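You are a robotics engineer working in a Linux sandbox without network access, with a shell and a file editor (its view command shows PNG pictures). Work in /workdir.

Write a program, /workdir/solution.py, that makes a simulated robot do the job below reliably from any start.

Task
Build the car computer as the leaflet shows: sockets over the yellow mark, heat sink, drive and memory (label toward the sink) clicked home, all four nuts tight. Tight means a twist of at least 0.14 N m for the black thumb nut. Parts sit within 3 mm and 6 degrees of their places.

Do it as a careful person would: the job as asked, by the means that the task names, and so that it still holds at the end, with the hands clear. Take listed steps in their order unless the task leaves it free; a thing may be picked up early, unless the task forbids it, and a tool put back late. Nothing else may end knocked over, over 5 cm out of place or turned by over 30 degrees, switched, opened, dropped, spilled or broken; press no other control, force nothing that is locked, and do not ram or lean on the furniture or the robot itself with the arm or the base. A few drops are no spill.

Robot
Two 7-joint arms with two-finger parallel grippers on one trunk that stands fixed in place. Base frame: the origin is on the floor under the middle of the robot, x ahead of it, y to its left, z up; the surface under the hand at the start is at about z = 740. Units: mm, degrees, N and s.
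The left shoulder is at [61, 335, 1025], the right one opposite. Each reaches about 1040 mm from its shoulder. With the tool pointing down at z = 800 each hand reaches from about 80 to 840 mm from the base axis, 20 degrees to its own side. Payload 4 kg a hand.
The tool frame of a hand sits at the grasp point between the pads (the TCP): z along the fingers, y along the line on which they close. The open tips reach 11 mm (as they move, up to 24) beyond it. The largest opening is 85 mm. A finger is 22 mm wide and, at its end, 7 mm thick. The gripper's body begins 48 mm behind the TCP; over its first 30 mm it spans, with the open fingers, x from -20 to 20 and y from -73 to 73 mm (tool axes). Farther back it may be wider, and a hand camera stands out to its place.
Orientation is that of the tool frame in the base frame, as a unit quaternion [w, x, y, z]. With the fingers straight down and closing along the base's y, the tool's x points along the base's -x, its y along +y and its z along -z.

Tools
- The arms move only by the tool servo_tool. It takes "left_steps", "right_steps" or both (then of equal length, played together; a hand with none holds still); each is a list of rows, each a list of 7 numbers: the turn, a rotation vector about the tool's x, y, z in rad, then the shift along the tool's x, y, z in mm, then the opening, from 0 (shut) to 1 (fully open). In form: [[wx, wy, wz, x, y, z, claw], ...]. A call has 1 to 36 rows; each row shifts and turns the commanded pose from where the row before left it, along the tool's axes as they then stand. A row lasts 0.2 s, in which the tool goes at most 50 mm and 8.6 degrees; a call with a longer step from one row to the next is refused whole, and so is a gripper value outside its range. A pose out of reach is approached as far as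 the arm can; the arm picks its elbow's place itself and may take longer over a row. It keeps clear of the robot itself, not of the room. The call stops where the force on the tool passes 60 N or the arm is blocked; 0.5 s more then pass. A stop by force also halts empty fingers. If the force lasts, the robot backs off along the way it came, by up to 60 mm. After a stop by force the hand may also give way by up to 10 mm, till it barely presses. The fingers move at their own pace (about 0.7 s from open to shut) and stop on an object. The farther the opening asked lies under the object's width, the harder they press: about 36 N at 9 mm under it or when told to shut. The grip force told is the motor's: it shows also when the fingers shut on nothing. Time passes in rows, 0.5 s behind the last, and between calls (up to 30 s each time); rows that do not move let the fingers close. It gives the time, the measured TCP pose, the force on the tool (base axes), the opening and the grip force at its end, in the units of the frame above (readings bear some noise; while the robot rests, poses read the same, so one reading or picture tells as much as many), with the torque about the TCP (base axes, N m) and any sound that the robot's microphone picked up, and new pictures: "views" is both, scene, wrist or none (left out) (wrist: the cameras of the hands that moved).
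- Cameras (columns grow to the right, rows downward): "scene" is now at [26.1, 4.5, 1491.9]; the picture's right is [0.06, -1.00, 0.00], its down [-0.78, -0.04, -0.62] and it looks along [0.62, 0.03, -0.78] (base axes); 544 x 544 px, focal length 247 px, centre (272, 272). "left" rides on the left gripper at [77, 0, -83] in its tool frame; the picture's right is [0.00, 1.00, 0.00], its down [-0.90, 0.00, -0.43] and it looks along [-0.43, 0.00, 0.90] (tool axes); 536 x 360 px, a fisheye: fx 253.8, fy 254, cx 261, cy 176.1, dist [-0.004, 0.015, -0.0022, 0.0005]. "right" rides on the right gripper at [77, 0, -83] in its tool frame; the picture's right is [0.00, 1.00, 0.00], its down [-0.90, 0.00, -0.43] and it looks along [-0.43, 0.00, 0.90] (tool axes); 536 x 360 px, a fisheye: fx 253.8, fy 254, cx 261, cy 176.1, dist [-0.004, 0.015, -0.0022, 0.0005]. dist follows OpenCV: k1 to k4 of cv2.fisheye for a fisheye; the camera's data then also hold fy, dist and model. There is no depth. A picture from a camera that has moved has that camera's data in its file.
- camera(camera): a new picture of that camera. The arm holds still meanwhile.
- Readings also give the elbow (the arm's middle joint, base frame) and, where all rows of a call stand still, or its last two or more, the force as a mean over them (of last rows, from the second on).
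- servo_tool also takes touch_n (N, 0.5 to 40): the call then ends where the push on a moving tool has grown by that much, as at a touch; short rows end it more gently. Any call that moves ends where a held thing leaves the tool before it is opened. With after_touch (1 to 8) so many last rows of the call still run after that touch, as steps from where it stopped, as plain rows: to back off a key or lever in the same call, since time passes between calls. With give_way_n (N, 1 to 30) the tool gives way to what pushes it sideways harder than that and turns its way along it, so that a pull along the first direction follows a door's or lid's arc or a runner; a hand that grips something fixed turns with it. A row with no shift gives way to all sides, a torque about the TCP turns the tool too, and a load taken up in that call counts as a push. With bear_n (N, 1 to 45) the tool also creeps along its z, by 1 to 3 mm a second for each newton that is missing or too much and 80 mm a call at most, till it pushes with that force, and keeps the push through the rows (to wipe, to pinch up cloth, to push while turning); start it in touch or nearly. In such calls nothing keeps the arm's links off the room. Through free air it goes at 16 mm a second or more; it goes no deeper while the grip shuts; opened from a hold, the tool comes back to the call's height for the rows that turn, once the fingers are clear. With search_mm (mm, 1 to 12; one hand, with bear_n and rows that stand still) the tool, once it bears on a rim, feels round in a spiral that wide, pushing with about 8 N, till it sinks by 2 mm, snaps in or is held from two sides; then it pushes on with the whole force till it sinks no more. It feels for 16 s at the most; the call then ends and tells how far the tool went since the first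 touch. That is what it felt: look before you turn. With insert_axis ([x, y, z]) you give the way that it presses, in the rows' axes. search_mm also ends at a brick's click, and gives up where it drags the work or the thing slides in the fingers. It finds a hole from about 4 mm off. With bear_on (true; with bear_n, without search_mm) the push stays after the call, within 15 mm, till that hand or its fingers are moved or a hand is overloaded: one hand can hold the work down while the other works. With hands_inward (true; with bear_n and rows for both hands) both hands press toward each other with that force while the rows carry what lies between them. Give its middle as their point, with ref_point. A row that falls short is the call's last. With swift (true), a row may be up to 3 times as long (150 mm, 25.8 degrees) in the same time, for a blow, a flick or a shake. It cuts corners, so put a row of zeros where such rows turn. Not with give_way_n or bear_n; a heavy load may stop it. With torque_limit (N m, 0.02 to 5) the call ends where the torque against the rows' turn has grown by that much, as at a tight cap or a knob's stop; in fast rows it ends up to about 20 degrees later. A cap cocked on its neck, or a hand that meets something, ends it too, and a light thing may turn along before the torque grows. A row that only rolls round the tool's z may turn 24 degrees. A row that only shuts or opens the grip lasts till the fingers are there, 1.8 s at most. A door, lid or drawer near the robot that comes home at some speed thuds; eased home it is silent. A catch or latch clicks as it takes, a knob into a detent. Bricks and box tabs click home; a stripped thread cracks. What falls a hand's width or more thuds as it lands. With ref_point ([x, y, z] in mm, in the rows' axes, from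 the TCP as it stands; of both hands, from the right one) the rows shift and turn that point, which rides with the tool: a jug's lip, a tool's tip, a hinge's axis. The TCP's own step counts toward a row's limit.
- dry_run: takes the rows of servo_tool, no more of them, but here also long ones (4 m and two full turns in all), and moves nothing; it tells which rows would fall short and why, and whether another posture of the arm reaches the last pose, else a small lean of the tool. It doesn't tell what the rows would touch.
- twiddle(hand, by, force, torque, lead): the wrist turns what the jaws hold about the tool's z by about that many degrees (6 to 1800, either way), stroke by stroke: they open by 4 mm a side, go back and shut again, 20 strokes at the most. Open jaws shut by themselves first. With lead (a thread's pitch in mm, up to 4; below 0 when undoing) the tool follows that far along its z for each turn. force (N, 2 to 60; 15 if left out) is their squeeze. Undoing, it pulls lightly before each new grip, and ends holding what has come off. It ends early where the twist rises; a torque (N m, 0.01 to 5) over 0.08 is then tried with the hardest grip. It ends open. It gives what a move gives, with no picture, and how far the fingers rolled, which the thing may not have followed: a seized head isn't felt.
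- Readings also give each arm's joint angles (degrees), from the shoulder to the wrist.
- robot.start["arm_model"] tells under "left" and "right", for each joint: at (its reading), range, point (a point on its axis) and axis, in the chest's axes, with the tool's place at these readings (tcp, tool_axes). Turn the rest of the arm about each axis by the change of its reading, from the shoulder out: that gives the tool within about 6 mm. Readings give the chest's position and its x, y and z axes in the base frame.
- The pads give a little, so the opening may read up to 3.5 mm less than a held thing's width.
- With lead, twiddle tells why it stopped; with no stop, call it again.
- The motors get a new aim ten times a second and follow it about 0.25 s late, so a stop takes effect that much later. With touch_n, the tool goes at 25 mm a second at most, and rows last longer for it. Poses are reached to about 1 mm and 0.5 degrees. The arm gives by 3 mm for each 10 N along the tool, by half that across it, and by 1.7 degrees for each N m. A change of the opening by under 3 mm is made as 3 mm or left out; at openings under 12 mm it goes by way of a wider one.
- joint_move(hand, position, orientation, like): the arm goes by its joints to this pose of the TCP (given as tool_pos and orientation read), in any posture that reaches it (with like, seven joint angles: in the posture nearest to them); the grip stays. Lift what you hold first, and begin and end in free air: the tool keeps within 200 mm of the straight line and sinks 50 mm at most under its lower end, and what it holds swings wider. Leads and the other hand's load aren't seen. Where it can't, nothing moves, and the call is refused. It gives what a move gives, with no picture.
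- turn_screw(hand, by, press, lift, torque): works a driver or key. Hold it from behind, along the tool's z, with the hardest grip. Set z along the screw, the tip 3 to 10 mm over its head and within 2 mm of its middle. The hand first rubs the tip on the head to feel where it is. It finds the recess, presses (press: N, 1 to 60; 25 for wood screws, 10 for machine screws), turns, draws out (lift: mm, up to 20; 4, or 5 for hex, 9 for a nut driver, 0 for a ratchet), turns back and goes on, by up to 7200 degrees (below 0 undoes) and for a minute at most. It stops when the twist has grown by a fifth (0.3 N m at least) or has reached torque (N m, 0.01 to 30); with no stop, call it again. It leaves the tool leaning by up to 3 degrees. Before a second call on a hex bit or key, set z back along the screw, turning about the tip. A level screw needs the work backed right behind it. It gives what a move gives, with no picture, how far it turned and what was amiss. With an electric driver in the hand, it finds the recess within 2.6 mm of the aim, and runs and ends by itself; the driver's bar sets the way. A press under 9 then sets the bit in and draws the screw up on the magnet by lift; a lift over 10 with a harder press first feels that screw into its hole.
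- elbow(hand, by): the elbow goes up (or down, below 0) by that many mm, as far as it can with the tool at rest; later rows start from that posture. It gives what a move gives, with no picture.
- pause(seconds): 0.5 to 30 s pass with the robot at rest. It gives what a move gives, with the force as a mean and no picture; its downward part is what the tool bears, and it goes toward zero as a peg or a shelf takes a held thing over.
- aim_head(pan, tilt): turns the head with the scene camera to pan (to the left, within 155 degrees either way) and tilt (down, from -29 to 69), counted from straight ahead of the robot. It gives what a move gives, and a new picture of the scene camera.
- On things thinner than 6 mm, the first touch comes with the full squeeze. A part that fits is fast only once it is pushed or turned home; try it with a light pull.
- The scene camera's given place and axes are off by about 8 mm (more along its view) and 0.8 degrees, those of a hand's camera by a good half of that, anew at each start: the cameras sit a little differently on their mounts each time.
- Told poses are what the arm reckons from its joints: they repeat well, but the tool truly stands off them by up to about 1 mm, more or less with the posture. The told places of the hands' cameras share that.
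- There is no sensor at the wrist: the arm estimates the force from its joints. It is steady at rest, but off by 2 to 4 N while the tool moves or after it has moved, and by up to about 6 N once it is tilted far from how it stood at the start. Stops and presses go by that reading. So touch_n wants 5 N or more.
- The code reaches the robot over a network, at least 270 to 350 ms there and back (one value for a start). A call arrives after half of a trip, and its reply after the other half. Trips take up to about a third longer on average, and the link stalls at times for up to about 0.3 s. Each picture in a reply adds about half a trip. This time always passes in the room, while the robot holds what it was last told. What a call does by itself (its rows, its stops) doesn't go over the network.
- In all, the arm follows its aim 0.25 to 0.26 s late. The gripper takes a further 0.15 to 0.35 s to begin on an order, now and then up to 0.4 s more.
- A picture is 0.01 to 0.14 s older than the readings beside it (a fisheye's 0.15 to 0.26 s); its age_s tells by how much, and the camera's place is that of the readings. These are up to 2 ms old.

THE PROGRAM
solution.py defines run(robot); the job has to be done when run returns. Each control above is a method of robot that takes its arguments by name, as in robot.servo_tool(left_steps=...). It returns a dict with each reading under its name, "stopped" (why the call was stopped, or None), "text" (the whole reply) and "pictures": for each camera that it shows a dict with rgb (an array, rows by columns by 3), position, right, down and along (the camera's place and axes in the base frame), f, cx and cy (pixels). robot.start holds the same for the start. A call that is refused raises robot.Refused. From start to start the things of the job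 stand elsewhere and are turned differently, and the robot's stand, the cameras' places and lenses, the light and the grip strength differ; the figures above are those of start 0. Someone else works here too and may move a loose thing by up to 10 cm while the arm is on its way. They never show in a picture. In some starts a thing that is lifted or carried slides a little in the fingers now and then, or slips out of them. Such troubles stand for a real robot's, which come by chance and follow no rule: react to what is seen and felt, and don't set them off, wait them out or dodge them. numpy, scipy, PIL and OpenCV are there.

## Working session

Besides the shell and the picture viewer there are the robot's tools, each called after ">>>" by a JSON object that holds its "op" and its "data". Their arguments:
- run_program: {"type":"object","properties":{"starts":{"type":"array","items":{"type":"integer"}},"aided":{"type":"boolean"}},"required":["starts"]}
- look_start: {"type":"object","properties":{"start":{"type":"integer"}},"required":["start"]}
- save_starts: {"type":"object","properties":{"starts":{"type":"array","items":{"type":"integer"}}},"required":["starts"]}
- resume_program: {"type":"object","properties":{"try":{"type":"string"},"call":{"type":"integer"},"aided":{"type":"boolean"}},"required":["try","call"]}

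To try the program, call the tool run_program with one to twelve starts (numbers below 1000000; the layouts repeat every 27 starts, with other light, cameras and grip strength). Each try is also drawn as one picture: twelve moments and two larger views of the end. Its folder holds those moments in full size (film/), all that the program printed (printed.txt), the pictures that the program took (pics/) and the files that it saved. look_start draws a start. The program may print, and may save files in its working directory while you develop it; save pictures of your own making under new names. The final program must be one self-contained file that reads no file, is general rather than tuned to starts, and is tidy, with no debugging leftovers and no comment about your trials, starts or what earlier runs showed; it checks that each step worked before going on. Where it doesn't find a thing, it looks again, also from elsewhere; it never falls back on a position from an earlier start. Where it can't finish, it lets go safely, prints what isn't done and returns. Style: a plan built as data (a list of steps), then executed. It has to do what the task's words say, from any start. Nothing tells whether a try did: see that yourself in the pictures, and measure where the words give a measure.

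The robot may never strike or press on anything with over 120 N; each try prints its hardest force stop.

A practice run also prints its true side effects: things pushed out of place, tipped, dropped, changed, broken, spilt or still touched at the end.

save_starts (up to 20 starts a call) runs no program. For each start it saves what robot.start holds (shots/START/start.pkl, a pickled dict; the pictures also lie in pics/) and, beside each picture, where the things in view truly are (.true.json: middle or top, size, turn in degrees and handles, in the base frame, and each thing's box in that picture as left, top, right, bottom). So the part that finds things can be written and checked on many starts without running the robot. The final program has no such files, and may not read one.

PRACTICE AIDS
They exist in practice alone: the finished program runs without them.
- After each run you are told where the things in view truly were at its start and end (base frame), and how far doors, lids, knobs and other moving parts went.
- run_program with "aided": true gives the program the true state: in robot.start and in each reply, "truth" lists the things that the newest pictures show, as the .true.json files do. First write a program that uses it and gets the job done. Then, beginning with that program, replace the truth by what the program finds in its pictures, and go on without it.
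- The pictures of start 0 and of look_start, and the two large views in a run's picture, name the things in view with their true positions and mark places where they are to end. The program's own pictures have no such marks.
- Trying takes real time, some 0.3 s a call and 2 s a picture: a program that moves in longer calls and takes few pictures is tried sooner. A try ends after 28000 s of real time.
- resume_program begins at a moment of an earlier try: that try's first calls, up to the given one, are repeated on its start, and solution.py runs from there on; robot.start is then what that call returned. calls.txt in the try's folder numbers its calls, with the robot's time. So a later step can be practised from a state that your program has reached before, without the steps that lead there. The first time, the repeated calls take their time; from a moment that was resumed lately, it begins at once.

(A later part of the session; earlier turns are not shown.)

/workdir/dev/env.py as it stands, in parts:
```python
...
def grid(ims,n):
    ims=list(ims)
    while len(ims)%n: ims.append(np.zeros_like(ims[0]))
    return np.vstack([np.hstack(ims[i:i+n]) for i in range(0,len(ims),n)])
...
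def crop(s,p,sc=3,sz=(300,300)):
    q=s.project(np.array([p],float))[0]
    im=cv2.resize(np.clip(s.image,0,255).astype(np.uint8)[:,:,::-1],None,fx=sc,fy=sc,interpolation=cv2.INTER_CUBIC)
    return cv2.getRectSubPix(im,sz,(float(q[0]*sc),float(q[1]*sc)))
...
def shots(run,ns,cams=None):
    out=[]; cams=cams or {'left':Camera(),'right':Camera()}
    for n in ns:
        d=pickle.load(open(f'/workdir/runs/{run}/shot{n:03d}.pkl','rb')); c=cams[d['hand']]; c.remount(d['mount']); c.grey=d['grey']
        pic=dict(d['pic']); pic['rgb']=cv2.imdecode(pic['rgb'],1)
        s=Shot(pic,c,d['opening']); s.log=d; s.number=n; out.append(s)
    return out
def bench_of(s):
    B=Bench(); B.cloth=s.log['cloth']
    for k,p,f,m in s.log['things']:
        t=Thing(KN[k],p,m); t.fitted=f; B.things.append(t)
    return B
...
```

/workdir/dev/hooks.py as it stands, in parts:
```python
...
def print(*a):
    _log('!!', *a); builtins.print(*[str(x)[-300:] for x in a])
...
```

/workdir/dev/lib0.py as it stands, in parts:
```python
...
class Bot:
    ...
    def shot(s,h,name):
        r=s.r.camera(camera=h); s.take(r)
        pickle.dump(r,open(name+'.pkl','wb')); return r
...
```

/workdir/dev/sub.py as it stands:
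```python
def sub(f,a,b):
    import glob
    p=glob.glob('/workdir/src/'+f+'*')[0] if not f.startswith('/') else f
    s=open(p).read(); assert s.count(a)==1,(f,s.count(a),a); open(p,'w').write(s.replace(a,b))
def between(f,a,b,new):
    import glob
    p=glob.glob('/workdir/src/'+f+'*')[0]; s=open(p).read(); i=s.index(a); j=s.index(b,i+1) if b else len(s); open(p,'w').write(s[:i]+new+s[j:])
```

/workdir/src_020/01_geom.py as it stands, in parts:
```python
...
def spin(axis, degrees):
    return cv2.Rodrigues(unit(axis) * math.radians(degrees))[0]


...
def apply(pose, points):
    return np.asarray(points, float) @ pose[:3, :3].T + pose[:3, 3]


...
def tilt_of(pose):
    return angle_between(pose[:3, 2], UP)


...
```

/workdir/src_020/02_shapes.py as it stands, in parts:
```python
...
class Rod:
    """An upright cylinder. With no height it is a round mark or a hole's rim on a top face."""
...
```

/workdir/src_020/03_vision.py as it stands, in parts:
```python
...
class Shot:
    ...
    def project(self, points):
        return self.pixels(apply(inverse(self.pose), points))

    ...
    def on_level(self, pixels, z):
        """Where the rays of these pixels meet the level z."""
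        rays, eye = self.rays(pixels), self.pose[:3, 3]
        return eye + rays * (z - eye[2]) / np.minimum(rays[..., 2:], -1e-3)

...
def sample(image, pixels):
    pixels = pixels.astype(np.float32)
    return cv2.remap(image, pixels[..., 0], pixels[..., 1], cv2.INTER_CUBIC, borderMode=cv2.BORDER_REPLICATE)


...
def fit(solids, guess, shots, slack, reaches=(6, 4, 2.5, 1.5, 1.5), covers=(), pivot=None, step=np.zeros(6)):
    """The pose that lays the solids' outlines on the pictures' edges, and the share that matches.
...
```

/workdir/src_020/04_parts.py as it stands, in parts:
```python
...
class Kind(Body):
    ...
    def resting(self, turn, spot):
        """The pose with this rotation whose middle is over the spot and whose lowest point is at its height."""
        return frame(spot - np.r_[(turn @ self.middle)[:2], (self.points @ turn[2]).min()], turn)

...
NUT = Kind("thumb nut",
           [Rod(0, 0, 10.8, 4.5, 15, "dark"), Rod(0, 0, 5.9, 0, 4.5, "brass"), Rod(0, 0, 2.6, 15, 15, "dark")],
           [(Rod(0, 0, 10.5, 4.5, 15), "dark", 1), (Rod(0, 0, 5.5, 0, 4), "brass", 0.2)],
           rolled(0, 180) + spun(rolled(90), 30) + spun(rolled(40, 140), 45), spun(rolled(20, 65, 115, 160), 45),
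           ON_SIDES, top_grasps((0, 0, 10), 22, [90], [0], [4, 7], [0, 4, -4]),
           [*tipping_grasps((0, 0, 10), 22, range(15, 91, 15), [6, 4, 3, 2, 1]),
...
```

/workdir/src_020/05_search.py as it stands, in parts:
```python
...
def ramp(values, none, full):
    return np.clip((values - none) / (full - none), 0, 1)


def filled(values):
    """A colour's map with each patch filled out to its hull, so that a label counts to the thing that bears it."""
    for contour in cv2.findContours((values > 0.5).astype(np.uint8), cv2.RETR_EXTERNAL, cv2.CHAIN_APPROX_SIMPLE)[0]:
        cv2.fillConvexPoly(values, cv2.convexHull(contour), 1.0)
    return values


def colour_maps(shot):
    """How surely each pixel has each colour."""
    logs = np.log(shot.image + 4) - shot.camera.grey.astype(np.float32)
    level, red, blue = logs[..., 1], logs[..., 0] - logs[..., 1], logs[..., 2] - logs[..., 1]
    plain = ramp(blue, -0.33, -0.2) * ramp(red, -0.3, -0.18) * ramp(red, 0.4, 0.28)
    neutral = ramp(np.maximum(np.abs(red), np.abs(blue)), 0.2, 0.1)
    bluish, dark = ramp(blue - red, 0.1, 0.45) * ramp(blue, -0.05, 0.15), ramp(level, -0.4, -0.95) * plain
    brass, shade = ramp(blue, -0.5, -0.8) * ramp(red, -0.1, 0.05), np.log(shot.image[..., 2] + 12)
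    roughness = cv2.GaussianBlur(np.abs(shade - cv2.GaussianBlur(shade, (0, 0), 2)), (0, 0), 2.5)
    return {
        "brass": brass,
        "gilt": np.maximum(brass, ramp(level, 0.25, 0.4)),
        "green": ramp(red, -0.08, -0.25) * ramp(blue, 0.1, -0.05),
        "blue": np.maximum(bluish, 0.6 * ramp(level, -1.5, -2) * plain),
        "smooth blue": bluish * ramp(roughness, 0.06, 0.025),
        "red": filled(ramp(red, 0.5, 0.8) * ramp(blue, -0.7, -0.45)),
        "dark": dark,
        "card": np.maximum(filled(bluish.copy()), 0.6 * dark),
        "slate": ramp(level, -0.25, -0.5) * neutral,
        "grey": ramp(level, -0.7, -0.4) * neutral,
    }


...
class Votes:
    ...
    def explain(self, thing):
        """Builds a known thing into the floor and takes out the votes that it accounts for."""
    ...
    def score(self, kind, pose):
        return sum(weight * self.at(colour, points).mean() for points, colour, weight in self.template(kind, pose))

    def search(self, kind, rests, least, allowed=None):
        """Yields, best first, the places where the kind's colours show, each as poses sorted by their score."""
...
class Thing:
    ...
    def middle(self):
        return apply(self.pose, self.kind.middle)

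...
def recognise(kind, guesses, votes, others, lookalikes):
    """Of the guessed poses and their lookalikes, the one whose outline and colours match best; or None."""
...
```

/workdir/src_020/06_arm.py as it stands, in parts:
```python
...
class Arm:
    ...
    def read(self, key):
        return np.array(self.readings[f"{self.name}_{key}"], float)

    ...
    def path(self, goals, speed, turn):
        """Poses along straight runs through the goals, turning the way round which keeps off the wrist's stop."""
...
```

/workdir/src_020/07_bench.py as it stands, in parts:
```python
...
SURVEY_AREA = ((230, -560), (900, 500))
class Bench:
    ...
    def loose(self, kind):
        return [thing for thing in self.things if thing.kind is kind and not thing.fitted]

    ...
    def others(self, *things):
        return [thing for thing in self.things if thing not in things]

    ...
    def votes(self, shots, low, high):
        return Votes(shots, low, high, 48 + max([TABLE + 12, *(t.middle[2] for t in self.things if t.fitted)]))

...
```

```bash
cd /workdir; cat src/03_vision*; cat dev/look_off.py dev/stock_off.py
```

```text
# ---------------------------------------------------------------- pictures and edge fitting

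# The hand camera's nominal pose in the tool frame.
CAMERA_IN_TOOL = frame((77.0, 0.0, -82.5), spin((0, 1, 0), -25.5) @ spin(UP, 90))


class Camera:
    """What is learnt about a hand camera: its mount's correction and how it renders grey."""

    def __init__(self):
        self.mount, self.correction = np.zeros(6), np.eye(4)
        self.grey = np.log([155.0, 148.0, 130.0])

    def remount(self, mount):
        self.mount, self.correction = np.array(mount), nudged(np.eye(4), mount)

    def balance(self, shots):
        """Takes the bright, nearly colourless pixels (the work board's) for grey."""
        logs = np.log(np.concatenate([shot.image[:200:3, 100:-100:3].reshape(-1, 3) for shot in shots]) + 4)
        logs = logs[logs[:, 1] > np.median(logs[:, 1]) - 0.2]
        for tolerance in (0.16, 0.08):
            offset = logs - self.grey
            neutral = np.abs(offset - offset[:, 1:2]).max(1) < tolerance
            if neutral.sum() > 500:
                self.grey = np.median(logs[neutral], axis=0)


class Shot:
    """A hand camera's picture."""

    def __init__(self, picture, camera, opening):
        u, _, vt = np.linalg.svd(np.array([picture["right"], picture["down"], picture["along"]]).T)
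        self.told = frame(picture["position"], u @ vt)
        self.tool = self.told @ inverse(CAMERA_IN_TOOL)
        self.camera = camera
        self.focus = np.array([picture["f"], picture["fy"]])
        self.centre = np.array([picture["cx"], picture["cy"]])
        self.lens = np.r_[picture["dist"][::-1], 1.0]
        self.image = cv2.GaussianBlur(np.asarray(picture["rgb"], np.float32), (0, 0), 0.6)
        self.covers = [(finger_solids(opening), self.tool)]

    @property
    def pose(self):
        return self.told @ self.camera.correction

    def pixels(self, local):
        """Where points given in the camera's frame show."""
        radius = np.maximum(np.hypot(local[..., 0], local[..., 1]), 1e-9)
        angle = np.arctan2(radius, local[..., 2])
        scale = angle * np.polyval(self.lens, angle * angle) / radius
        return local[..., :2] * scale[..., None] * self.focus + self.centre

    def project(self, points):
        return self.pixels(apply(inverse(self.pose), points))

    def rays(self, pixels):
        xy = (np.asarray(pixels, float) - self.centre) / self.focus
        radius = np.maximum(np.linalg.norm(xy, axis=-1, keepdims=True), 1e-9)
        angle = radius
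        for _ in range(4):
            angle = radius / np.polyval(self.lens, angle * angle)
        return np.concatenate([xy / radius * np.sin(angle), np.cos(angle)], -1) @ self.pose[:3, :3].T

    def on_level(self, pixels, z):
        """Where the rays of these pixels meet the level z."""
        rays, eye = self.rays(pixels), self.pose[:3, 3]
        return eye + rays * (z - eye[2]) / np.minimum(rays[..., 2:], -1e-3)

    def sees(self, points, covers=(), margin=2.0):
        """Which points lie in the picture and are not behind the gripper or another cover."""
        pixels = self.project(points)
        size = np.array(self.image.shape[1::-1])
        seen = ((pixels > 5) & (pixels < size - 6)).all(1) & (np.hypot(*(pixels - self.centre).T) < 255)
        for solids, pose in [*self.covers, *covers]:
            seen &= ~hidden(solids, pose, self.pose[:3, 3], points, margin)
        return seen


def sample(image, pixels):
    pixels = pixels.astype(np.float32)
    return cv2.remap(image, pixels[..., 0], pixels[..., 1], cv2.INTER_CUBIC, borderMode=cv2.BORDER_REPLICATE)


class Edges:
    """The picture's edges that lie nearest to a thing's outline at a guessed pose."""

    def __init__(self, shot, solids, pose, reach, covers=()):
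        eye = shot.pose[:3, 3]
        pieces = [(*piece, np.tile(TINTS[solid.tint], (len(piece[0]), 1)))
                  for solid in solids if solid.tint for piece in solid.outline(apply(inverse(pose), eye))]
        points, tangents, inward, tints = (np.concatenate(column) for column in zip(*pieces))
        world = apply(pose, points)
        keep = shot.sees(world, covers) & ~hidden(solids, pose, eye, world, -0.15)
        points, tangents, inward, tints = points[keep], tangents[keep], inward[keep], tints[keep]
        self.shot, self.expected = shot, len(points)
        self.points, self.pixels, self.normals = np.zeros((0, 3)), np.zeros((0, 2)), np.zeros((0, 2))
        if not len(points):
            return
        pixels = shot.project(world[keep])
        along = unit(shot.project(apply(pose, points + 0.1 * tangents)) - pixels)
        normals = along[:, ::-1] * (1, -1)
        normals *= np.sign(((shot.project(apply(pose, points + 0.1 * inward)) - pixels) * normals).sum(1))[:, None]
        offsets = np.arange(-reach - 2, reach + 2.01, 0.5)
        line = pixels[:, None] + offsets[:, None] * normals[:, None]
        colours = sum(sample(shot.image, line + k * along[:, None]) for k in (-0.8, 0, 0.8)) / 3
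        slope = np.linalg.norm(colours[:, 4:-2] - colours[:, 2:-4], axis=2)
        logs = np.log(np.maximum(colours, 0) + 8)
        change = logs[:, 6:] - logs[:, :-6]
        score = np.where(tints.any(1)[:, None], (change * tints[:, None]).sum(2), np.abs(change).mean(2))
        offsets = offsets[3:-3]
        peak = np.zeros(slope.shape, bool)
        peak[:, 1:-1] = (slope[:, 1:-1] >= slope[:, :-2]) & (slope[:, 1:-1] > slope[:, 2:])
        score = np.where(peak & (score > 0.07) & (slope > 2.5),
                         np.sqrt(np.abs(score) * slope) * np.exp(-0.5 * (offsets / (reach + 0.5)) ** 2), 0)
        rows = np.flatnonzero(score.max(1) > 0)
        best = score[rows].argmax(1)
        before, at, after = slope[rows, best - 1], slope[rows, best], slope[rows, best + 1]
        shift = offsets[best] + 0.25 * (before - after) / np.minimum(before - 2 * at + after, -1e-6)
        self.points, self.normals = points[rows], normals[rows]
        self.pixels = pixels[rows] + shift[:, None] * normals[rows]

    def misses(self, pose):
        """How many pixels the outline at this pose lies off each edge."""
        return ((self.shot.project(apply(pose, self.points)) - self.pixels) * self.normals).sum(1)


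def solve(misses, start, prior, softness, rounds=3):
    """Robust Gauss-Newton: small misses(x) in pixels, against the pull of prior(x) in sigmas."""
    x, probes = np.array(start, float), np.eye(len(start)) * 1e-3
    for _ in range(rounds):
        miss, pull = misses(x), prior(x)
        weight = 1 / (1 + (miss / softness) ** 2) / max(softness, 0.7) ** 2
        slopes = np.array([misses(x + probe) - miss for probe in probes]) / 1e-3
        pulls = np.array([prior(x + probe) - pull for probe in probes]) / 1e-3
        x -= np.linalg.solve((slopes * weight) @ slopes.T + pulls @ pulls.T + 1e-6 * np.eye(len(x)),
                             (slopes * weight) @ miss + pulls @ pull)
    return x


def fit(solids, guess, shots, slack, reaches=(6, 4, 2.5, 1.5, 1.5), covers=(), pivot=None, step=np.zeros(6)):
    """The pose that lays the solids' outlines on the pictures' edges, and the share that matches.

    slack: how far (mm and degrees) it may plausibly be off the guess, along and about the pivot frame's axes.
    """
    pivot = frame(apply(guess, corners_of(solids).mean(0))) if pivot is None else pivot
    local = inverse(pivot) @ guess
    for reach in reaches:
        edges = [Edges(shot, solids, nudged(pivot, step) @ local, reach, covers) for shot in shots]
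        step = solve(lambda x: np.concatenate([e.misses(nudged(pivot, x) @ local) for e in edges]),
                     step, lambda x: x / slack, reach / 3)
    pose = nudged(pivot, step) @ local
    close = sum((np.abs(e.misses(pose)) < 0.9).sum() for e in edges)
    return pose, close / max(sum(e.expected for e in edges), 25)


def fit_widely(solids, guess, shots, slack, covers=(), pivot=None, good=0.9):
    """As fit, but while the match is not good it starts afresh from other poses within the slack."""
    best = fit(solids, guess, shots, slack, (4, 2.5, 1.5, 1.5), covers, pivot)
    for step in np.random.default_rng(2).normal(0, 0.8, (16, 6)) * slack:
        if best[1] >= good:
            break
        other = fit(solids, guess, shots, slack, (4, 2.5, 1.5, 1.5), covers, pivot, step)
        if other[1] > best[1] + 0.03:
            best = other
    return best


def calibrate(things, shots):
    """Refines a camera's mount together with the (solids, pose) pairs that its shots show."""
    camera, poses = shots[0].camera, [pose for _, pose in things]
    slack = np.r_[4, 4, 4, 0.5, 0.5, 0.5, np.full(6 * len(poses), 50.0)]
    for reach in (12, 9, 6, 4, 3, 2, 1.5, 1.5):
        edges = [[Edges(shot, solids, pose, reach) for shot in shots] for (solids, _), pose in zip(things, poses)]

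        def misses(x):
            camera.remount(x[:6])
            return np.concatenate([e.misses(nudged(pose, step))
                                   for pose, step, seen in zip(poses, x[6:].reshape(-1, 6), edges) for e in seen])

        x = solve(misses, np.r_[camera.mount, np.zeros(6 * len(poses))], lambda x: x / slack, reach / 3)
        share = (np.abs(misses(x)) < 0.9).sum() / max(sum(e.expected for seen in edges for e in seen), 25)
        poses = [nudged(pose, step) for pose, step in zip(poses, x[6:].reshape(-1, 6))]
    return poses, share


"""All stored close looks for a kind, one per resting place: look_off.py KIND [part/of]"""
exec(open('/workdir/dev/env.py').read())
import re
K=globals()[sys.argv[1]]; part,of=map(int,(sys.argv[2] if len(sys.argv)>2 else '0/1').split('/'))
step={CARD:'memory',DRIVE:'drive',SINK:'heat sink'}[K]
cases=[]
for d in sorted(glob.glob('/workdir/runs/0*_start*')):
    run=os.path.basename(d)
    if run<'016' or not os.path.exists(d+'/log.txt'): continue
    on=False; seen=[]; upset=False
    for l in open(d+'/log.txt'):
        if '=== begin' in l: on=l.strip().endswith(step); upset=False
        if '!!' in l: upset=True
        m=re.search(r'refresh #([\d,]+)',l)
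        if on and m:
            ns=[int(x) for x in m.group(1).split(',')]
            if upset and len(ns)<4: continue
            D=pickle.load(open(f'{d}/shot{ns[-1]:03d}.pkl','rb')); T=D['truth'].get(NAMES[K.name])
            if not T: continue
            c=np.array(T[0]['centre'],float); th=[p for k,p,f,m in D['things'] if k==K.name]
            if not th or math.dist(apply(th[0],K.middle)[:2],c[:2])>100 or sum(math.dist(c,o)<8 for o in seen)>=(2 if upset else 1): continue
            seen.append(c); cases.append((run,ns,upset))
for run,ns,upset in cases[part::of]:
    if '-u' in sys.argv and not upset: continue
    S=shots(run,ns); B=bench_of(S[-1]); T=S[-1].log['truth'][NAMES[K.name]]
    if upset: B.upset={K}
    t0=time.time(); got=B.refresh(S,B.the(K).middle,60 if len(ns)<3 else 130,K)
    print(run[:3]+run[9:],ns[0],'U' if upset else '-',*(versus(g,T)+f" up{g.pose[2,:3].round(1)}" for g in got),f'{time.time()-t0:.0f}s',flush=True)
exec(open('/workdir/dev/env.py').read())
up='-u' in sys.argv
for run in [a for a in sys.argv[1:] if a[0]!='-']:
    cams={'left':Camera(),'right':Camera()}
    S=shots(run,range(12),cams); C=shots(run,range(12,26),cams); L=shots(run,[26],cams)[0]
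    for h,c in cams.items():
        last=[pickle.load(open(f,'rb')) for f in sorted(glob.glob(f'/workdir/runs/{run}/shot0[2-9]*.pkl'))[6:]]
        d=[d for d in last if d['hand']==h]
        if d: c.remount(d[0]['mount'])
        c.balance([s for s in S if s.log['hand']==h])
    T=[t for v in L.log['truth'].values() for t in v]
    B=Bench(); t0=time.time()
    if up: B.upset=set(KINDS)
    B.take_stock(S,[BASE]); o=[versus(B.the(BASE),T)]
    B.refresh(C[7:],B.the(BASE).middle,20,BASE); B.take_stock(S,known=B.loose(BASE))
    print(run[4:],o[0],'|',*(t.kind.name[:2]+versus(t,T) for t in B.things),f'{time.time()-t0:.0f}s',flush=True)
```

```bash
cd /workdir; cat > /tmp/t3.py <<'E'
exec(open('/workdir/dev/env.py').read())
S=shots('021_start37',range(143,148)); B=bench_of(S[-1]); B.upset={NUT}
c=B.loose(NUT)[0].middle; print(c, S[0].camera.grey, np.exp(S[0].camera.grey))
p=np.mean([s.on_level(np.array([q]),748)[0] for s,q in zip(S,[(208,133),(253,87),(236,169),(224,102),(306,113)])],0); print(p)
ims=[]
for k in ('raw','dark','brass'):
  for s in S:
    if k=='raw': ims.append(crop(s,p,6,(300,300)))
    else:
        m=colour_maps(s)[k]; q=s.project(np.array([p]))[0]
        im=cv2.resize((m*255).astype(np.uint8),None,fx=6,fy=6); ims.append(cv2.cvtColor(cv2.getRectSubPix(im,(300,300),(float(q[0]*6),float(q[1]*6))),cv2.COLOR_GRAY2BGR))
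cv2.imwrite('/workdir/v/a.png',grid(ims,5))
V=B.votes(S,c[:2]-140,c[:2]+140)
for t in B.others(*B.loose(NUT)): V.explain(t)
for g in itertools.islice(V.search(NUT,NUT.rests+NUT.tumbles,0.05),3):
    print(g[0][:3,3],tilt_of(g[0]),V.score(NUT,g[0])); t=recognise(NUT,g,V,B.others(*B.loose(NUT)),()); print(t and (t.middle,tilt_of(t.pose),t.match,V.score(NUT,t.pose)))
pose=NUT.resting(spin((1,0,0),180),np.r_[p[:2],740]); pose,sh=fit(NUT.solids,pose,S,(3,3,.3,.3,.3,8)); print(sh,V.score(NUT,pose))
for s in S:
    q=s.project(apply(pose,[(8.5,0,4.5),(-8.5,0,4.5),(0,8.5,4.5),(0,-8.5,4.5),(20,0,15),(0,4,0)])); print(sample(s.image,q[None])[0].round().tolist())
E
python3 /tmp/t3.py
```

```text
[470.25574771 -70.50343843 749.75      ] [5.128916  5.073187  4.9109516] [168.83395 159.68242 135.76855]
[470.91425423 -30.3287922  748.        ]
[580.25574771 -22.16874203 775.50801789] 160.00000000000003 0.6031219
(array([578.94548306, -19.75534272, 766.46195874]), 143.30432685470015, np.float64(0.5320069265685625), np.float32(0.44575882))
[580.25574771 -37.16874203 775.50801789] 160.00000000000003 0.46334803
(array([583.98132496, -40.32005572, 767.85353878]), 0.032483121253826436, np.float64(0.4081151098191381), np.float32(0.3371883))
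[585.11373415 -62.86142487 759.42685439] 19.999999999999993 0.44903937
(array([584.99716943, -58.0717233 , 768.42244675]), 20.34898650594285, np.float64(0.3977352293245085), np.float32(0.28909683))
0.8675 0.38599598
[[84.0, 77.0, 68.0], [94.0, 72.0, 41.0], [75.0, 66.0, 55.0], [87.0, 71.0, 49.0], [191.0, 146.0, 95.0], [168.0, 125.0, 44.0]]
[[97.0, 86.0, 73.0], [61.0, 51.0, 38.0], [81.0, 67.0, 50.0], [87.0, 79.0, 68.0], [212.0, 164.0, 111.0], [180.0, 125.0, 42.0]]
[[77.0, 68.0, 57.0], [88.0, 69.0, 47.0], [67.0, 60.0, 51.0], [151.0, 109.0, 47.0], [205.0, 156.0, 100.0], [146.0, 106.0, 37.0]]
[[142.0, 128.0, 108.0], [122.0, 105.0, 82.0], [118.0, 107.0, 91.0], [139.0, 124.0, 98.0], [218.0, 171.0, 118.0], [255.0, 253.0, 172.0]]
[[172.0, 124.0, 59.0], [90.0, 80.0, 68.0], [82.0, 68.0, 52.0], [97.0, 85.0, 69.0], [219.0, 170.0, 113.0], [229.0, 160.0, 54.0]]
```

View /workdir/v/a.png

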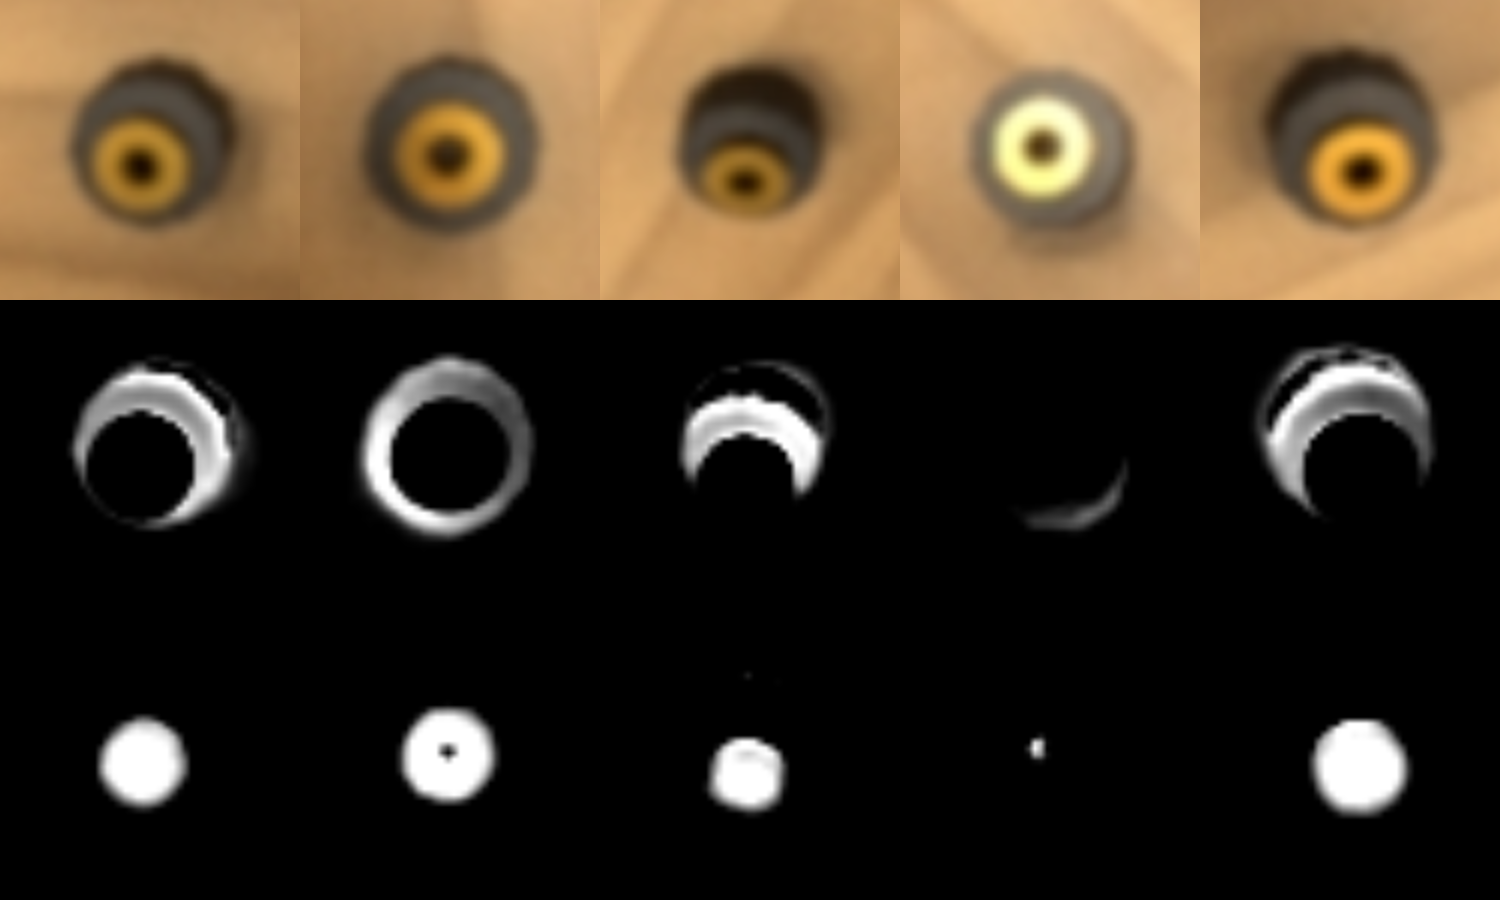

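```bash
cd /workdir; nproc; free -g | head -2; cat > dev/nut_off.py <<'E'
"""True score and rank of nuts in stored looks: nut_off.py variant [part/of]"""
exec(open('/workdir/dev/env.py').read())
import re
def cases(K=NUT):
    out=[]
    for d in sorted(glob.glob('/workdir/runs/0*_start*')):
        run=os.path.basename(d)
        if run<'016' or not os.path.exists(d+'/log.txt'): continue
        last=None
        for l in open(d+'/log.txt'):
            m=re.search(r'refresh #([\d,]+) cpu [\d.]+ '+K.name+r'\(([-\d.]+),([-\d.]+),([-\d.]+) y([-\d.]+) t([-\d.]+)\) m([\d.]+)',l)
            if m and float(m.group(7))>0.85:
                ns=[int(x) for x in m.group(1).split(',')]; t=float(m.group(6))
                out.append((run,ns,np.array([float(m.group(i)) for i in (2,3,4)]),t))
    return out
C=cases(); C=[c for k,c in enumerate(C) if c[3]>10 or len(c[1])>2 or k%8==0]
C.append(('021_start37',list(range(143,148)),np.array([470.9,-30.3,755]),180))
C.append(('021_start37',list(range(148,160)),np.array([470.9,-30.3,755]),180))
if __name__=='__main__':
  part,of=map(int,(sys.argv[1] if len(sys.argv)>1 else '0/1').split('/'))
  for run,ns,p,t in C[part::of]:
    S=shots(run,ns); B=bench_of(S[-1]); V=B.votes(S,p[:2]-140,p[:2]+140) if len(ns)<8 else B.votes(S,*SURVEY_AREA)
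    near=[x for x in B.loose(NUT) if math.dist(x.middle[:2],p[:2])<25 or not x.match]
    for x in B.others(*near): V.explain(x)
    G=[(math.dist(apply(g[0],NUT.middle)[:2],p[:2])<18,V.score(NUT,g[0])) for g in itertools.islice(V.search(NUT,NUT.rests+NUT.tumbles,0.05,B.within_field),8)]
    rank=next((k for k,g in enumerate(G) if g[0]),9)
    print(run[:3]+run[9:],ns[0],len(ns),f't{t:.0f}','rank',rank,'true',f'{G[rank][1]:.2f}' if rank<9 else 0,'false',*[f'{s:.2f}' for ok,s in G if not ok][:3],flush=True)
E
time (for i in 0 1; do python3 dev/nut_off.py $i/2 > /tmp/n$i.txt & done; wait); cat /tmp/n[01].txt | sort > /tmp/nut_old.txt; wc -l /tmp/nut_old.txt; sort -k8 -n /tmp/nut_old.txt | head -40
```

```text
2
               total        used        free      shared  buff/cache   available
Mem:               3           0           3           0           0           3
50 /tmp/nut_old.txt
0201 186 5 t179 rank 0 true 0.36 false
02137 143 5 t180 rank 5 true 0.36 false 0.59 0.48 0.44
02137 148 12 t180 rank 2 true 0.40 false 0.45 0.41 0.39
01820 125 5 t0 rank 2 true 0.46 false 0.48 0.38 0.45
02140 184 5 t0 rank 0 true 0.47 false 0.29 0.26 0.36
0201 158 5 t4 rank 0 true 0.48 false 0.36 0.36 0.35
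02144 134 5 t0 rank 0 true 0.48 false 0.15 0.14 0.13
0185 101 2 t178 rank 1 true 0.52 false 0.55 0.52 0.46
01820 102 2 t0 rank 3 true 0.53 false 0.59 0.54 0.54
02137 127 2 t180 rank 0 true 0.53 false 0.31 0.26 0.25
02140 176 5 t0 rank 0 true 0.56 false 0.46 0.21 0.18
01715 90 2 t0 rank 0 true 0.57 false 0.52 0.31 0.43
0201 178 5 t0 rank 0 true 0.57 false 0.34 0.42 0.24
02137 112 2 t0 rank 1 true 0.58 false 0.59 0.50 0.39
02140 192 5 t0 rank 0 true 0.58 false 0.04 0.14 0.14
0181 105 2 t179 rank 0 true 0.59 false 0.18 0.16 0.14
0201 200 5 t0 rank 0 true 0.59 false
02131 107 5 t1 rank 1 true 0.59 false 0.53 0.46 0.46
02149 131 5 t0 rank 0 true 0.59 false 0.30 0.29 0.35
0200 137 2 t0 rank 0 true 0.60 false 0.43 0.49 0.39
0201 171 5 t2 rank 0 true 0.60 false 0.52 0.50 0.48
02149 139 5 t0 rank 0 true 0.60 false 0.44 0.42 0.42
0201 163 5 t0 rank 0 true 0.61 false 0.12 0.14 0.09
02023 127 2 t180 rank 0 true 0.61 false 0.59 0.51 0.49
0183 111 5 t0 rank 0 true 0.62 false 0.39 0.23 0.20
01823 113 2 t179 rank 1 true 0.64 false 0.67 0.55 0.54
02149 123 5 t1 rank 0 true 0.64 false 0.21 0.20 0.20
02131 127 5 t0 rank 0 true 0.65 false 0.61 0.56 0.46
01823 103 2 t2 rank 0 true 0.66 false 0.51 0.51 0.49
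02144 126 5 t0 rank 0 true 0.66 false 0.64 0.19 0.16
01812 163 5 t176 rank 0 true 0.70 false 0.19 0.29 0.15
02135 101 2 t90 rank 0 true 0.70 false 0.28 0.27 0.25
02135 83 5 t2 rank 0 true 0.71 false 0.33 0.30 0.24
02131 120 5 t41 rank 0 true 0.73 false 0.21 0.20 0.18
02140 168 5 t0 rank 0 true 0.75 false 0.56 0.34 0.14
01820 117 2 t90 rank 0 true 0.76 false 0.30 0.26 0.25
02144 118 5 t2 rank 0 true 0.76 false 0.60 0.34 0.27
01823 117 2 t90 rank 0 true 0.80 false 0.67 0.63 0.63
0201 193 5 t90 rank 0 true 0.80 false
02140 163 5 t0 rank 0 true 0.80 false 0.69 0.49 0.34
real	0m11.286s
user	0m19.875s
sys	0m0.477s
```

```bash
cd /workdir; cat > /tmp/e1.py <<'E'
exec(open('/workdir/dev/sub.py').read())
between('05','def filled(values):','def colour_maps','''def filled(values, largest=np.inf):
    """A colour's patches filled out to their hulls, so that a label or collar counts to the thing that bears it."""
    hulls = np.zeros_like(values)
    for contour in cv2.findContours((values > 0.5).astype(np.uint8), cv2.RETR_EXTERNAL, cv2.CHAIN_APPROX_SIMPLE)[0]:
        if max(cv2.boundingRect(contour)[2:]) < largest:
            cv2.fillConvexPoly(hulls, cv2.convexHull(contour), 1.0)
    return hulls


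''')
sub('05','''        "red": filled(ramp(red, 0.5, 0.8) * ramp(blue, -0.7, -0.45)),
        "dark": dark,
        "card": np.maximum(filled(bluish.copy()), 0.6 * dark),
''','''        "red": np.maximum(reddish, filled(reddish)),
        "dark": dark,
        "knob": np.maximum(dark, filled(np.maximum(ramp(level, -0.3, -0.6) * plain, ramp(level, -1.1, -1.5)), 55)),
        "card": np.max([bluish, filled(bluish), 0.6 * dark], 0),
''')
sub('05','''    brass, shade = ramp(blue, -0.5, -0.8) * ramp(red, -0.1, 0.05), np.log(shot.image[..., 2] + 12)
''','''    brass, reddish = ramp(blue, -0.5, -0.8) * ramp(red, -0.1, 0.05), ramp(red, 0.5, 0.8) * ramp(blue, -0.7, -0.45)
    shade = np.log(shot.image[..., 2] + 12)
''')
sub('04','[(Rod(0, 0, 10.5, 4.5, 15), "dark", 1),','[(Rod(0, 0, 10.5, 4.5, 15), "knob", 1),')
E
python3 /tmp/e1.py
cat > /tmp/cmp.sh <<'E'
cd /workdir; (for i in 0 1; do python3 dev/nut_off.py $i/2 > /tmp/n$i.txt & done; wait); cat /tmp/n[01].txt | sort > /tmp/nut_new.txt; paste <(cut -d' ' -f1-4,6,8,10 /tmp/nut_old.txt) <(cut -d' ' -f6,8,10- /tmp/nut_new.txt) | sort -k9 -n | head -${1:-50}
E
bash /tmp/cmp.sh
```

```text
0201 200 5 t0 0 0.59	0 0.86
0201 193 5 t90 0 0.80	0 0.89 0.18 0.11
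0201 186 5 t179 0 0.36	0 0.91 0.23 0.13 0.09
0181 109 2 t90 0 0.95	0 1.01 0.24 0.08 0.08
02144 134 5 t0 0 0.48 0.15	0 0.45 0.16 0.19 0.18
02140 184 5 t0 0 0.47 0.29	0 0.47 0.31 0.26 0.36
02137 112 2 t0 1 0.58 0.59	2 0.53 0.60 0.54 0.51
01820 125 5 t0 2 0.46 0.48	1 0.55 0.71 0.48 0.38
0200 137 2 t0 0 0.60 0.43	0 0.55 0.43 0.49 0.39
0183 111 5 t0 0 0.62 0.39	0 0.57 0.38 0.25 0.20
01823 103 2 t2 0 0.66 0.51	0 0.62 0.51 0.50 0.50
0201 171 5 t2 0 0.60 0.52	0 0.62 0.53 0.52 0.50
01812 163 5 t176 0 0.70 0.19	0 0.68 0.19 0.21 0.29
02144 118 5 t2 0 0.76 0.60	0 0.71 0.59 0.49 0.32
02131 120 5 t41 0 0.73 0.21	0 0.73 0.20 0.22 0.21
02140 163 5 t0 0 0.80 0.69	0 0.73 0.68 0.51 0.37
02140 168 5 t0 0 0.75 0.56	0 0.73 0.58 0.53 0.40
02137 148 12 t180 2 0.40 0.45	0 0.75 0.47 0.44 0.44
01820 117 2 t90 0 0.76 0.30	0 0.76 0.29 0.26 0.26
02140 176 5 t0 0 0.56 0.46	0 0.76 0.55 0.24 0.24
0201 158 5 t4 0 0.48 0.36	0 0.77 0.52 0.31 0.36
02135 83 5 t2 0 0.71 0.33	0 0.77 0.34 0.29 0.26
02131 107 5 t1 1 0.59 0.53	0 0.78 0.53 0.46 0.46
02140 192 5 t0 0 0.58 0.04	0 0.78 0.19 0.19 0.18
01715 90 2 t0 0 0.57 0.52	0 0.81 0.64 0.46 0.31
01820 102 2 t0 3 0.53 0.59	0 0.81 0.68 0.59 0.54
02023 131 2 t90 0 0.81 0.42	0 0.81 0.42 0.53 0.34
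02131 127 5 t0 0 0.65 0.61	0 0.81 0.65 0.56 0.46
02149 123 5 t1 0 0.64 0.21	0 0.81 0.35 0.28 0.27
02149 131 5 t0 0 0.59 0.30	0 0.81 0.54 0.30 0.29
02149 139 5 t0 0 0.60 0.44	0 0.81 0.44 0.42 0.42
01823 117 2 t90 0 0.80 0.67	0 0.84 0.67 0.63 0.63
0201 163 5 t0 0 0.61 0.12	0 0.84 0.43 0.12 0.14
02144 113 5 t0 0 0.84 0.76	1 0.84 0.85 0.56 0.26
02011 182 2 t2 0 0.87 0.50	0 0.85 0.53 0.41 0.26
02149 118 5 t0 0 0.84 0.16	0 0.85 0.35 0.32 0.31
0201 178 5 t0 0 0.57 0.34	0 0.86 0.34 0.53 0.41
02135 91 2 t0 0 0.85 0.82	0 0.87 0.79 0.45 0.35
02144 126 5 t0 0 0.66 0.64	0 0.89 0.59 0.37 0.25
02137 143 5 t180 5 0.36 0.59	0 0.92 0.59 0.49 0.48
02137 127 2 t180 0 0.53 0.31	0 0.93 0.31 0.31 0.27
02131 89 2 t2 0 0.83 0.46	0 0.94 0.51 0.50 0.36
02135 101 2 t90 0 0.70 0.28	0 0.95 0.29 0.28 0.27
0185 126 2 t90 0 0.87 -0.06	0 0.99 -0.06 0.13 -0.13
0181 105 2 t179 0 0.59 0.18	0 1.00 0.56 0.18 0.16
01820 121 2 t90 0 0.96 0.53	0 1.04 0.55 0.53 0.52
02023 127 2 t180 0 0.61 0.59	0 1.07 0.62 0.59 0.51
01823 113 2 t179 1 0.64 0.67	0 1.08 0.67 0.58 0.55
02137 131 2 t89 0 0.98 0.17	0 1.09 0.17 0.12 0.13
0185 101 2 t178 1 0.52 0.55	0 1.12 0.55 0.52 0.47
```

```bash
cd /workdir; cat > /tmp/t4.py <<'E'
__name__='x'
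exec(open('/workdir/dev/nut_off.py').read())
part,of=map(int,sys.argv[1].split('/'))
for run,ns,p,t in C[part::of]:
    S=shots(run,ns); B=bench_of(S[-1]); V=B.votes(S,p[:2]-140,p[:2]+140) if len(ns)<8 else B.votes(S,*SURVEY_AREA)
    near=[x for x in B.loose(NUT) if math.dist(x.middle[:2],p[:2])<25 or not x.match]
    O=B.others(*near)
    for x in O: V.explain(x)
    R=[recognise(NUT,g,V,O,()) for g in itertools.islice(V.search(NUT,NUT.rests+NUT.tumbles*(len(ns)>2),0.3,B.within_field),6)]
    R=[r for r in R if r]
    tr=[f'{r.match:.2f} t{tilt_of(r.pose):.0f}' for r in R if math.dist(r.middle[:2],p[:2])<18]
    fa=sorted([(round(float(r.match),2),r.middle.round().astype(int).tolist()) for r in R if math.dist(r.middle[:2],p[:2])>=18],reverse=True)
    print(run[:3]+run[9:],ns[0],len(ns),f't{t:.0f}','true',*tr,'false',*[f for f in fa if f[0]>0.6],flush=True)
E
time (for i in 0 1; do python3 /tmp/t4.py $i/2 > /tmp/n$i.txt & done; wait); cat /tmp/n[01].txt | sort
```

```text
01715 90 2 t0 true 1.36 t0 false (0.79, [422, -80, 764])
0181 105 2 t179 true 1.44 t180 false
0181 109 2 t90 true 1.33 t90 false
01812 163 5 t176 true 1.11 t180 1.11 t180 false (0.66, [561, 40, 761])
01820 102 2 t0 true 1.26 t0 false (0.8, [529, -122, 776])
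01820 117 2 t90 true 1.30 t90 0.39 t90 false
01820 121 2 t90 true 1.36 t90 false (0.62, [455, 115, 751])
01820 125 5 t0 true 1.13 t0 false (0.89, [568, -23, 826])
01823 103 2 t2 true 1.23 t0 false (0.75, [455, -58, 817])
01823 113 2 t179 true 1.48 t179 false
01823 117 2 t90 true 1.15 t90 false
0183 111 5 t0 true 1.18 t1 0.44 t90 false
0185 101 2 t178 true 1.50 t178 false
0185 126 2 t90 true 1.33 t90 false
0200 137 2 t0 true 1.13 t0 0.48 t90 false (0.61, [578, 64, 769])
0201 158 5 t4 true 1.28 t5 false
0201 163 5 t0 true 1.39 t1 false
0201 171 5 t2 true 1.19 t2 false
0201 178 5 t0 true 1.43 t0 false
0201 186 5 t179 true 1.35 t179 false
0201 193 5 t90 true 1.24 t90 false
0201 200 5 t0 true 1.43 t0 false
02011 182 2 t2 true 1.35 t0 false
02023 127 2 t180 true 1.45 t180 false
02023 131 2 t90 true 1.23 t90 false (0.66, [486, 117, 751])
02131 107 5 t1 true 1.36 t0 false
02131 120 5 t41 true 1.20 t39 false
02131 127 5 t0 true 1.35 t0 false (0.62, [483, 49, 823])
02131 89 2 t2 true 1.39 t2 false
02135 101 2 t90 true 1.39 t90 false
02135 83 5 t2 true 1.33 t0 0.42 t90 false
02135 91 2 t0 true 1.40 t0 false (1.11, [605, -299, 760]) (0.8, [437, -250, 762])
02137 112 2 t0 true 1.21 t0 false (0.91, [614, -103, 773]) (0.64, [674, -64, 769])
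02137 127 2 t180 true 1.32 t180 false
02137 131 2 t89 true 1.28 t89 false
02137 143 5 t180 true 1.40 t179 false
02137 148 12 t180 true 1.10 t180 false (0.64, [695, -35, 839])
02140 163 5 t0 true 1.30 t0 0.46 t0 false (1.23, [522, -34, 761]) (0.93, [587, -198, 771])
02140 168 5 t0 true 1.22 t0 0.33 t90 false (0.68, [522, -328, 760]) (0.63, [470, -141, 763])
02140 176 5 t0 true 1.29 t0 false
02140 184 5 t0 true 1.09 t0 false
02140 192 5 t0 true 1.25 t0 false
02144 113 5 t0 true 1.42 t0 0.83 t61 0.29 t90 false (1.39, [460, -238, 749])
02144 118 5 t2 true 1.19 t2 false (0.62, [467, -243, 756])
02144 126 5 t0 true 1.38 t0 false (0.62, [573, -290, 763])
02144 134 5 t0 true 1.04 t0 0.44 t90 false
02149 118 5 t0 true 1.38 t0 false
02149 123 5 t1 true 1.20 t0 false
02149 131 5 t0 true 1.36 t0 false
02149 139 5 t0 true 1.29 t2 false
real	1m10.836s
user	2m9.609s
sys	0m0.508s
```

```bash
cd /workdir; cat > /tmp/t5.py <<'E'
exec(open('/workdir/dev/env.py').read())
L=[('017_start15',90,(422,-80,764)),('018_start20',102,(529,-122,776)),('018_start20',125,(568,-23,826)),('018_start23',103,(455,-58,817)),('021_start35',91,(605,-299,760)),('021_start35',91,(437,-250,762)),('021_start37',112,(614,-103,773)),('021_start40',163,(522,-34,761)),('021_start40',163,(587,-198,771)),('021_start44',113,(460,-238,749))]
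ims=[]
for run,n,p in L:
    for s in shots(run,[n,n+1]):
        im=crop(s,p,3,(300,260)); cv2.circle(im,(150,130),4,(0,0,255),1); cv2.putText(im,run[:3]+run[9:]+str(p),(2,15),0,.5,(0,255,255)); ims.append(im)
    print(run,[(t.kind.name[:5],t.middle.round().tolist()) for t in bench_of(s).things if math.dist(t.middle[:2],p[:2])<40])
cv2.imwrite('/workdir/v/a.png',grid(ims,4))
E
python3 /tmp/t5.py
```

```text
017_start15 [('thumb', [420.0, -80.0, 750.0])]
018_start20 [('thumb', [537.0, -112.0, 762.0])]
018_start20 [('space', [573.0, -24.0, 791.0]), ('thumb', [573.0, -24.0, 827.0])]
018_start23 [('space', [448.0, -49.0, 780.0])]
021_start35 [('thumb', [610.0, -306.0, 751.0])]
021_start35 [('thumb', [429.0, -249.0, 748.0]), ('thumb', [476.0, -246.0, 760.0])]
021_start37 [('thumb', [614.0, -112.0, 761.0])]
021_start40 []
021_start40 [('thumb', [582.0, -210.0, 761.0])]
021_start44 []
```

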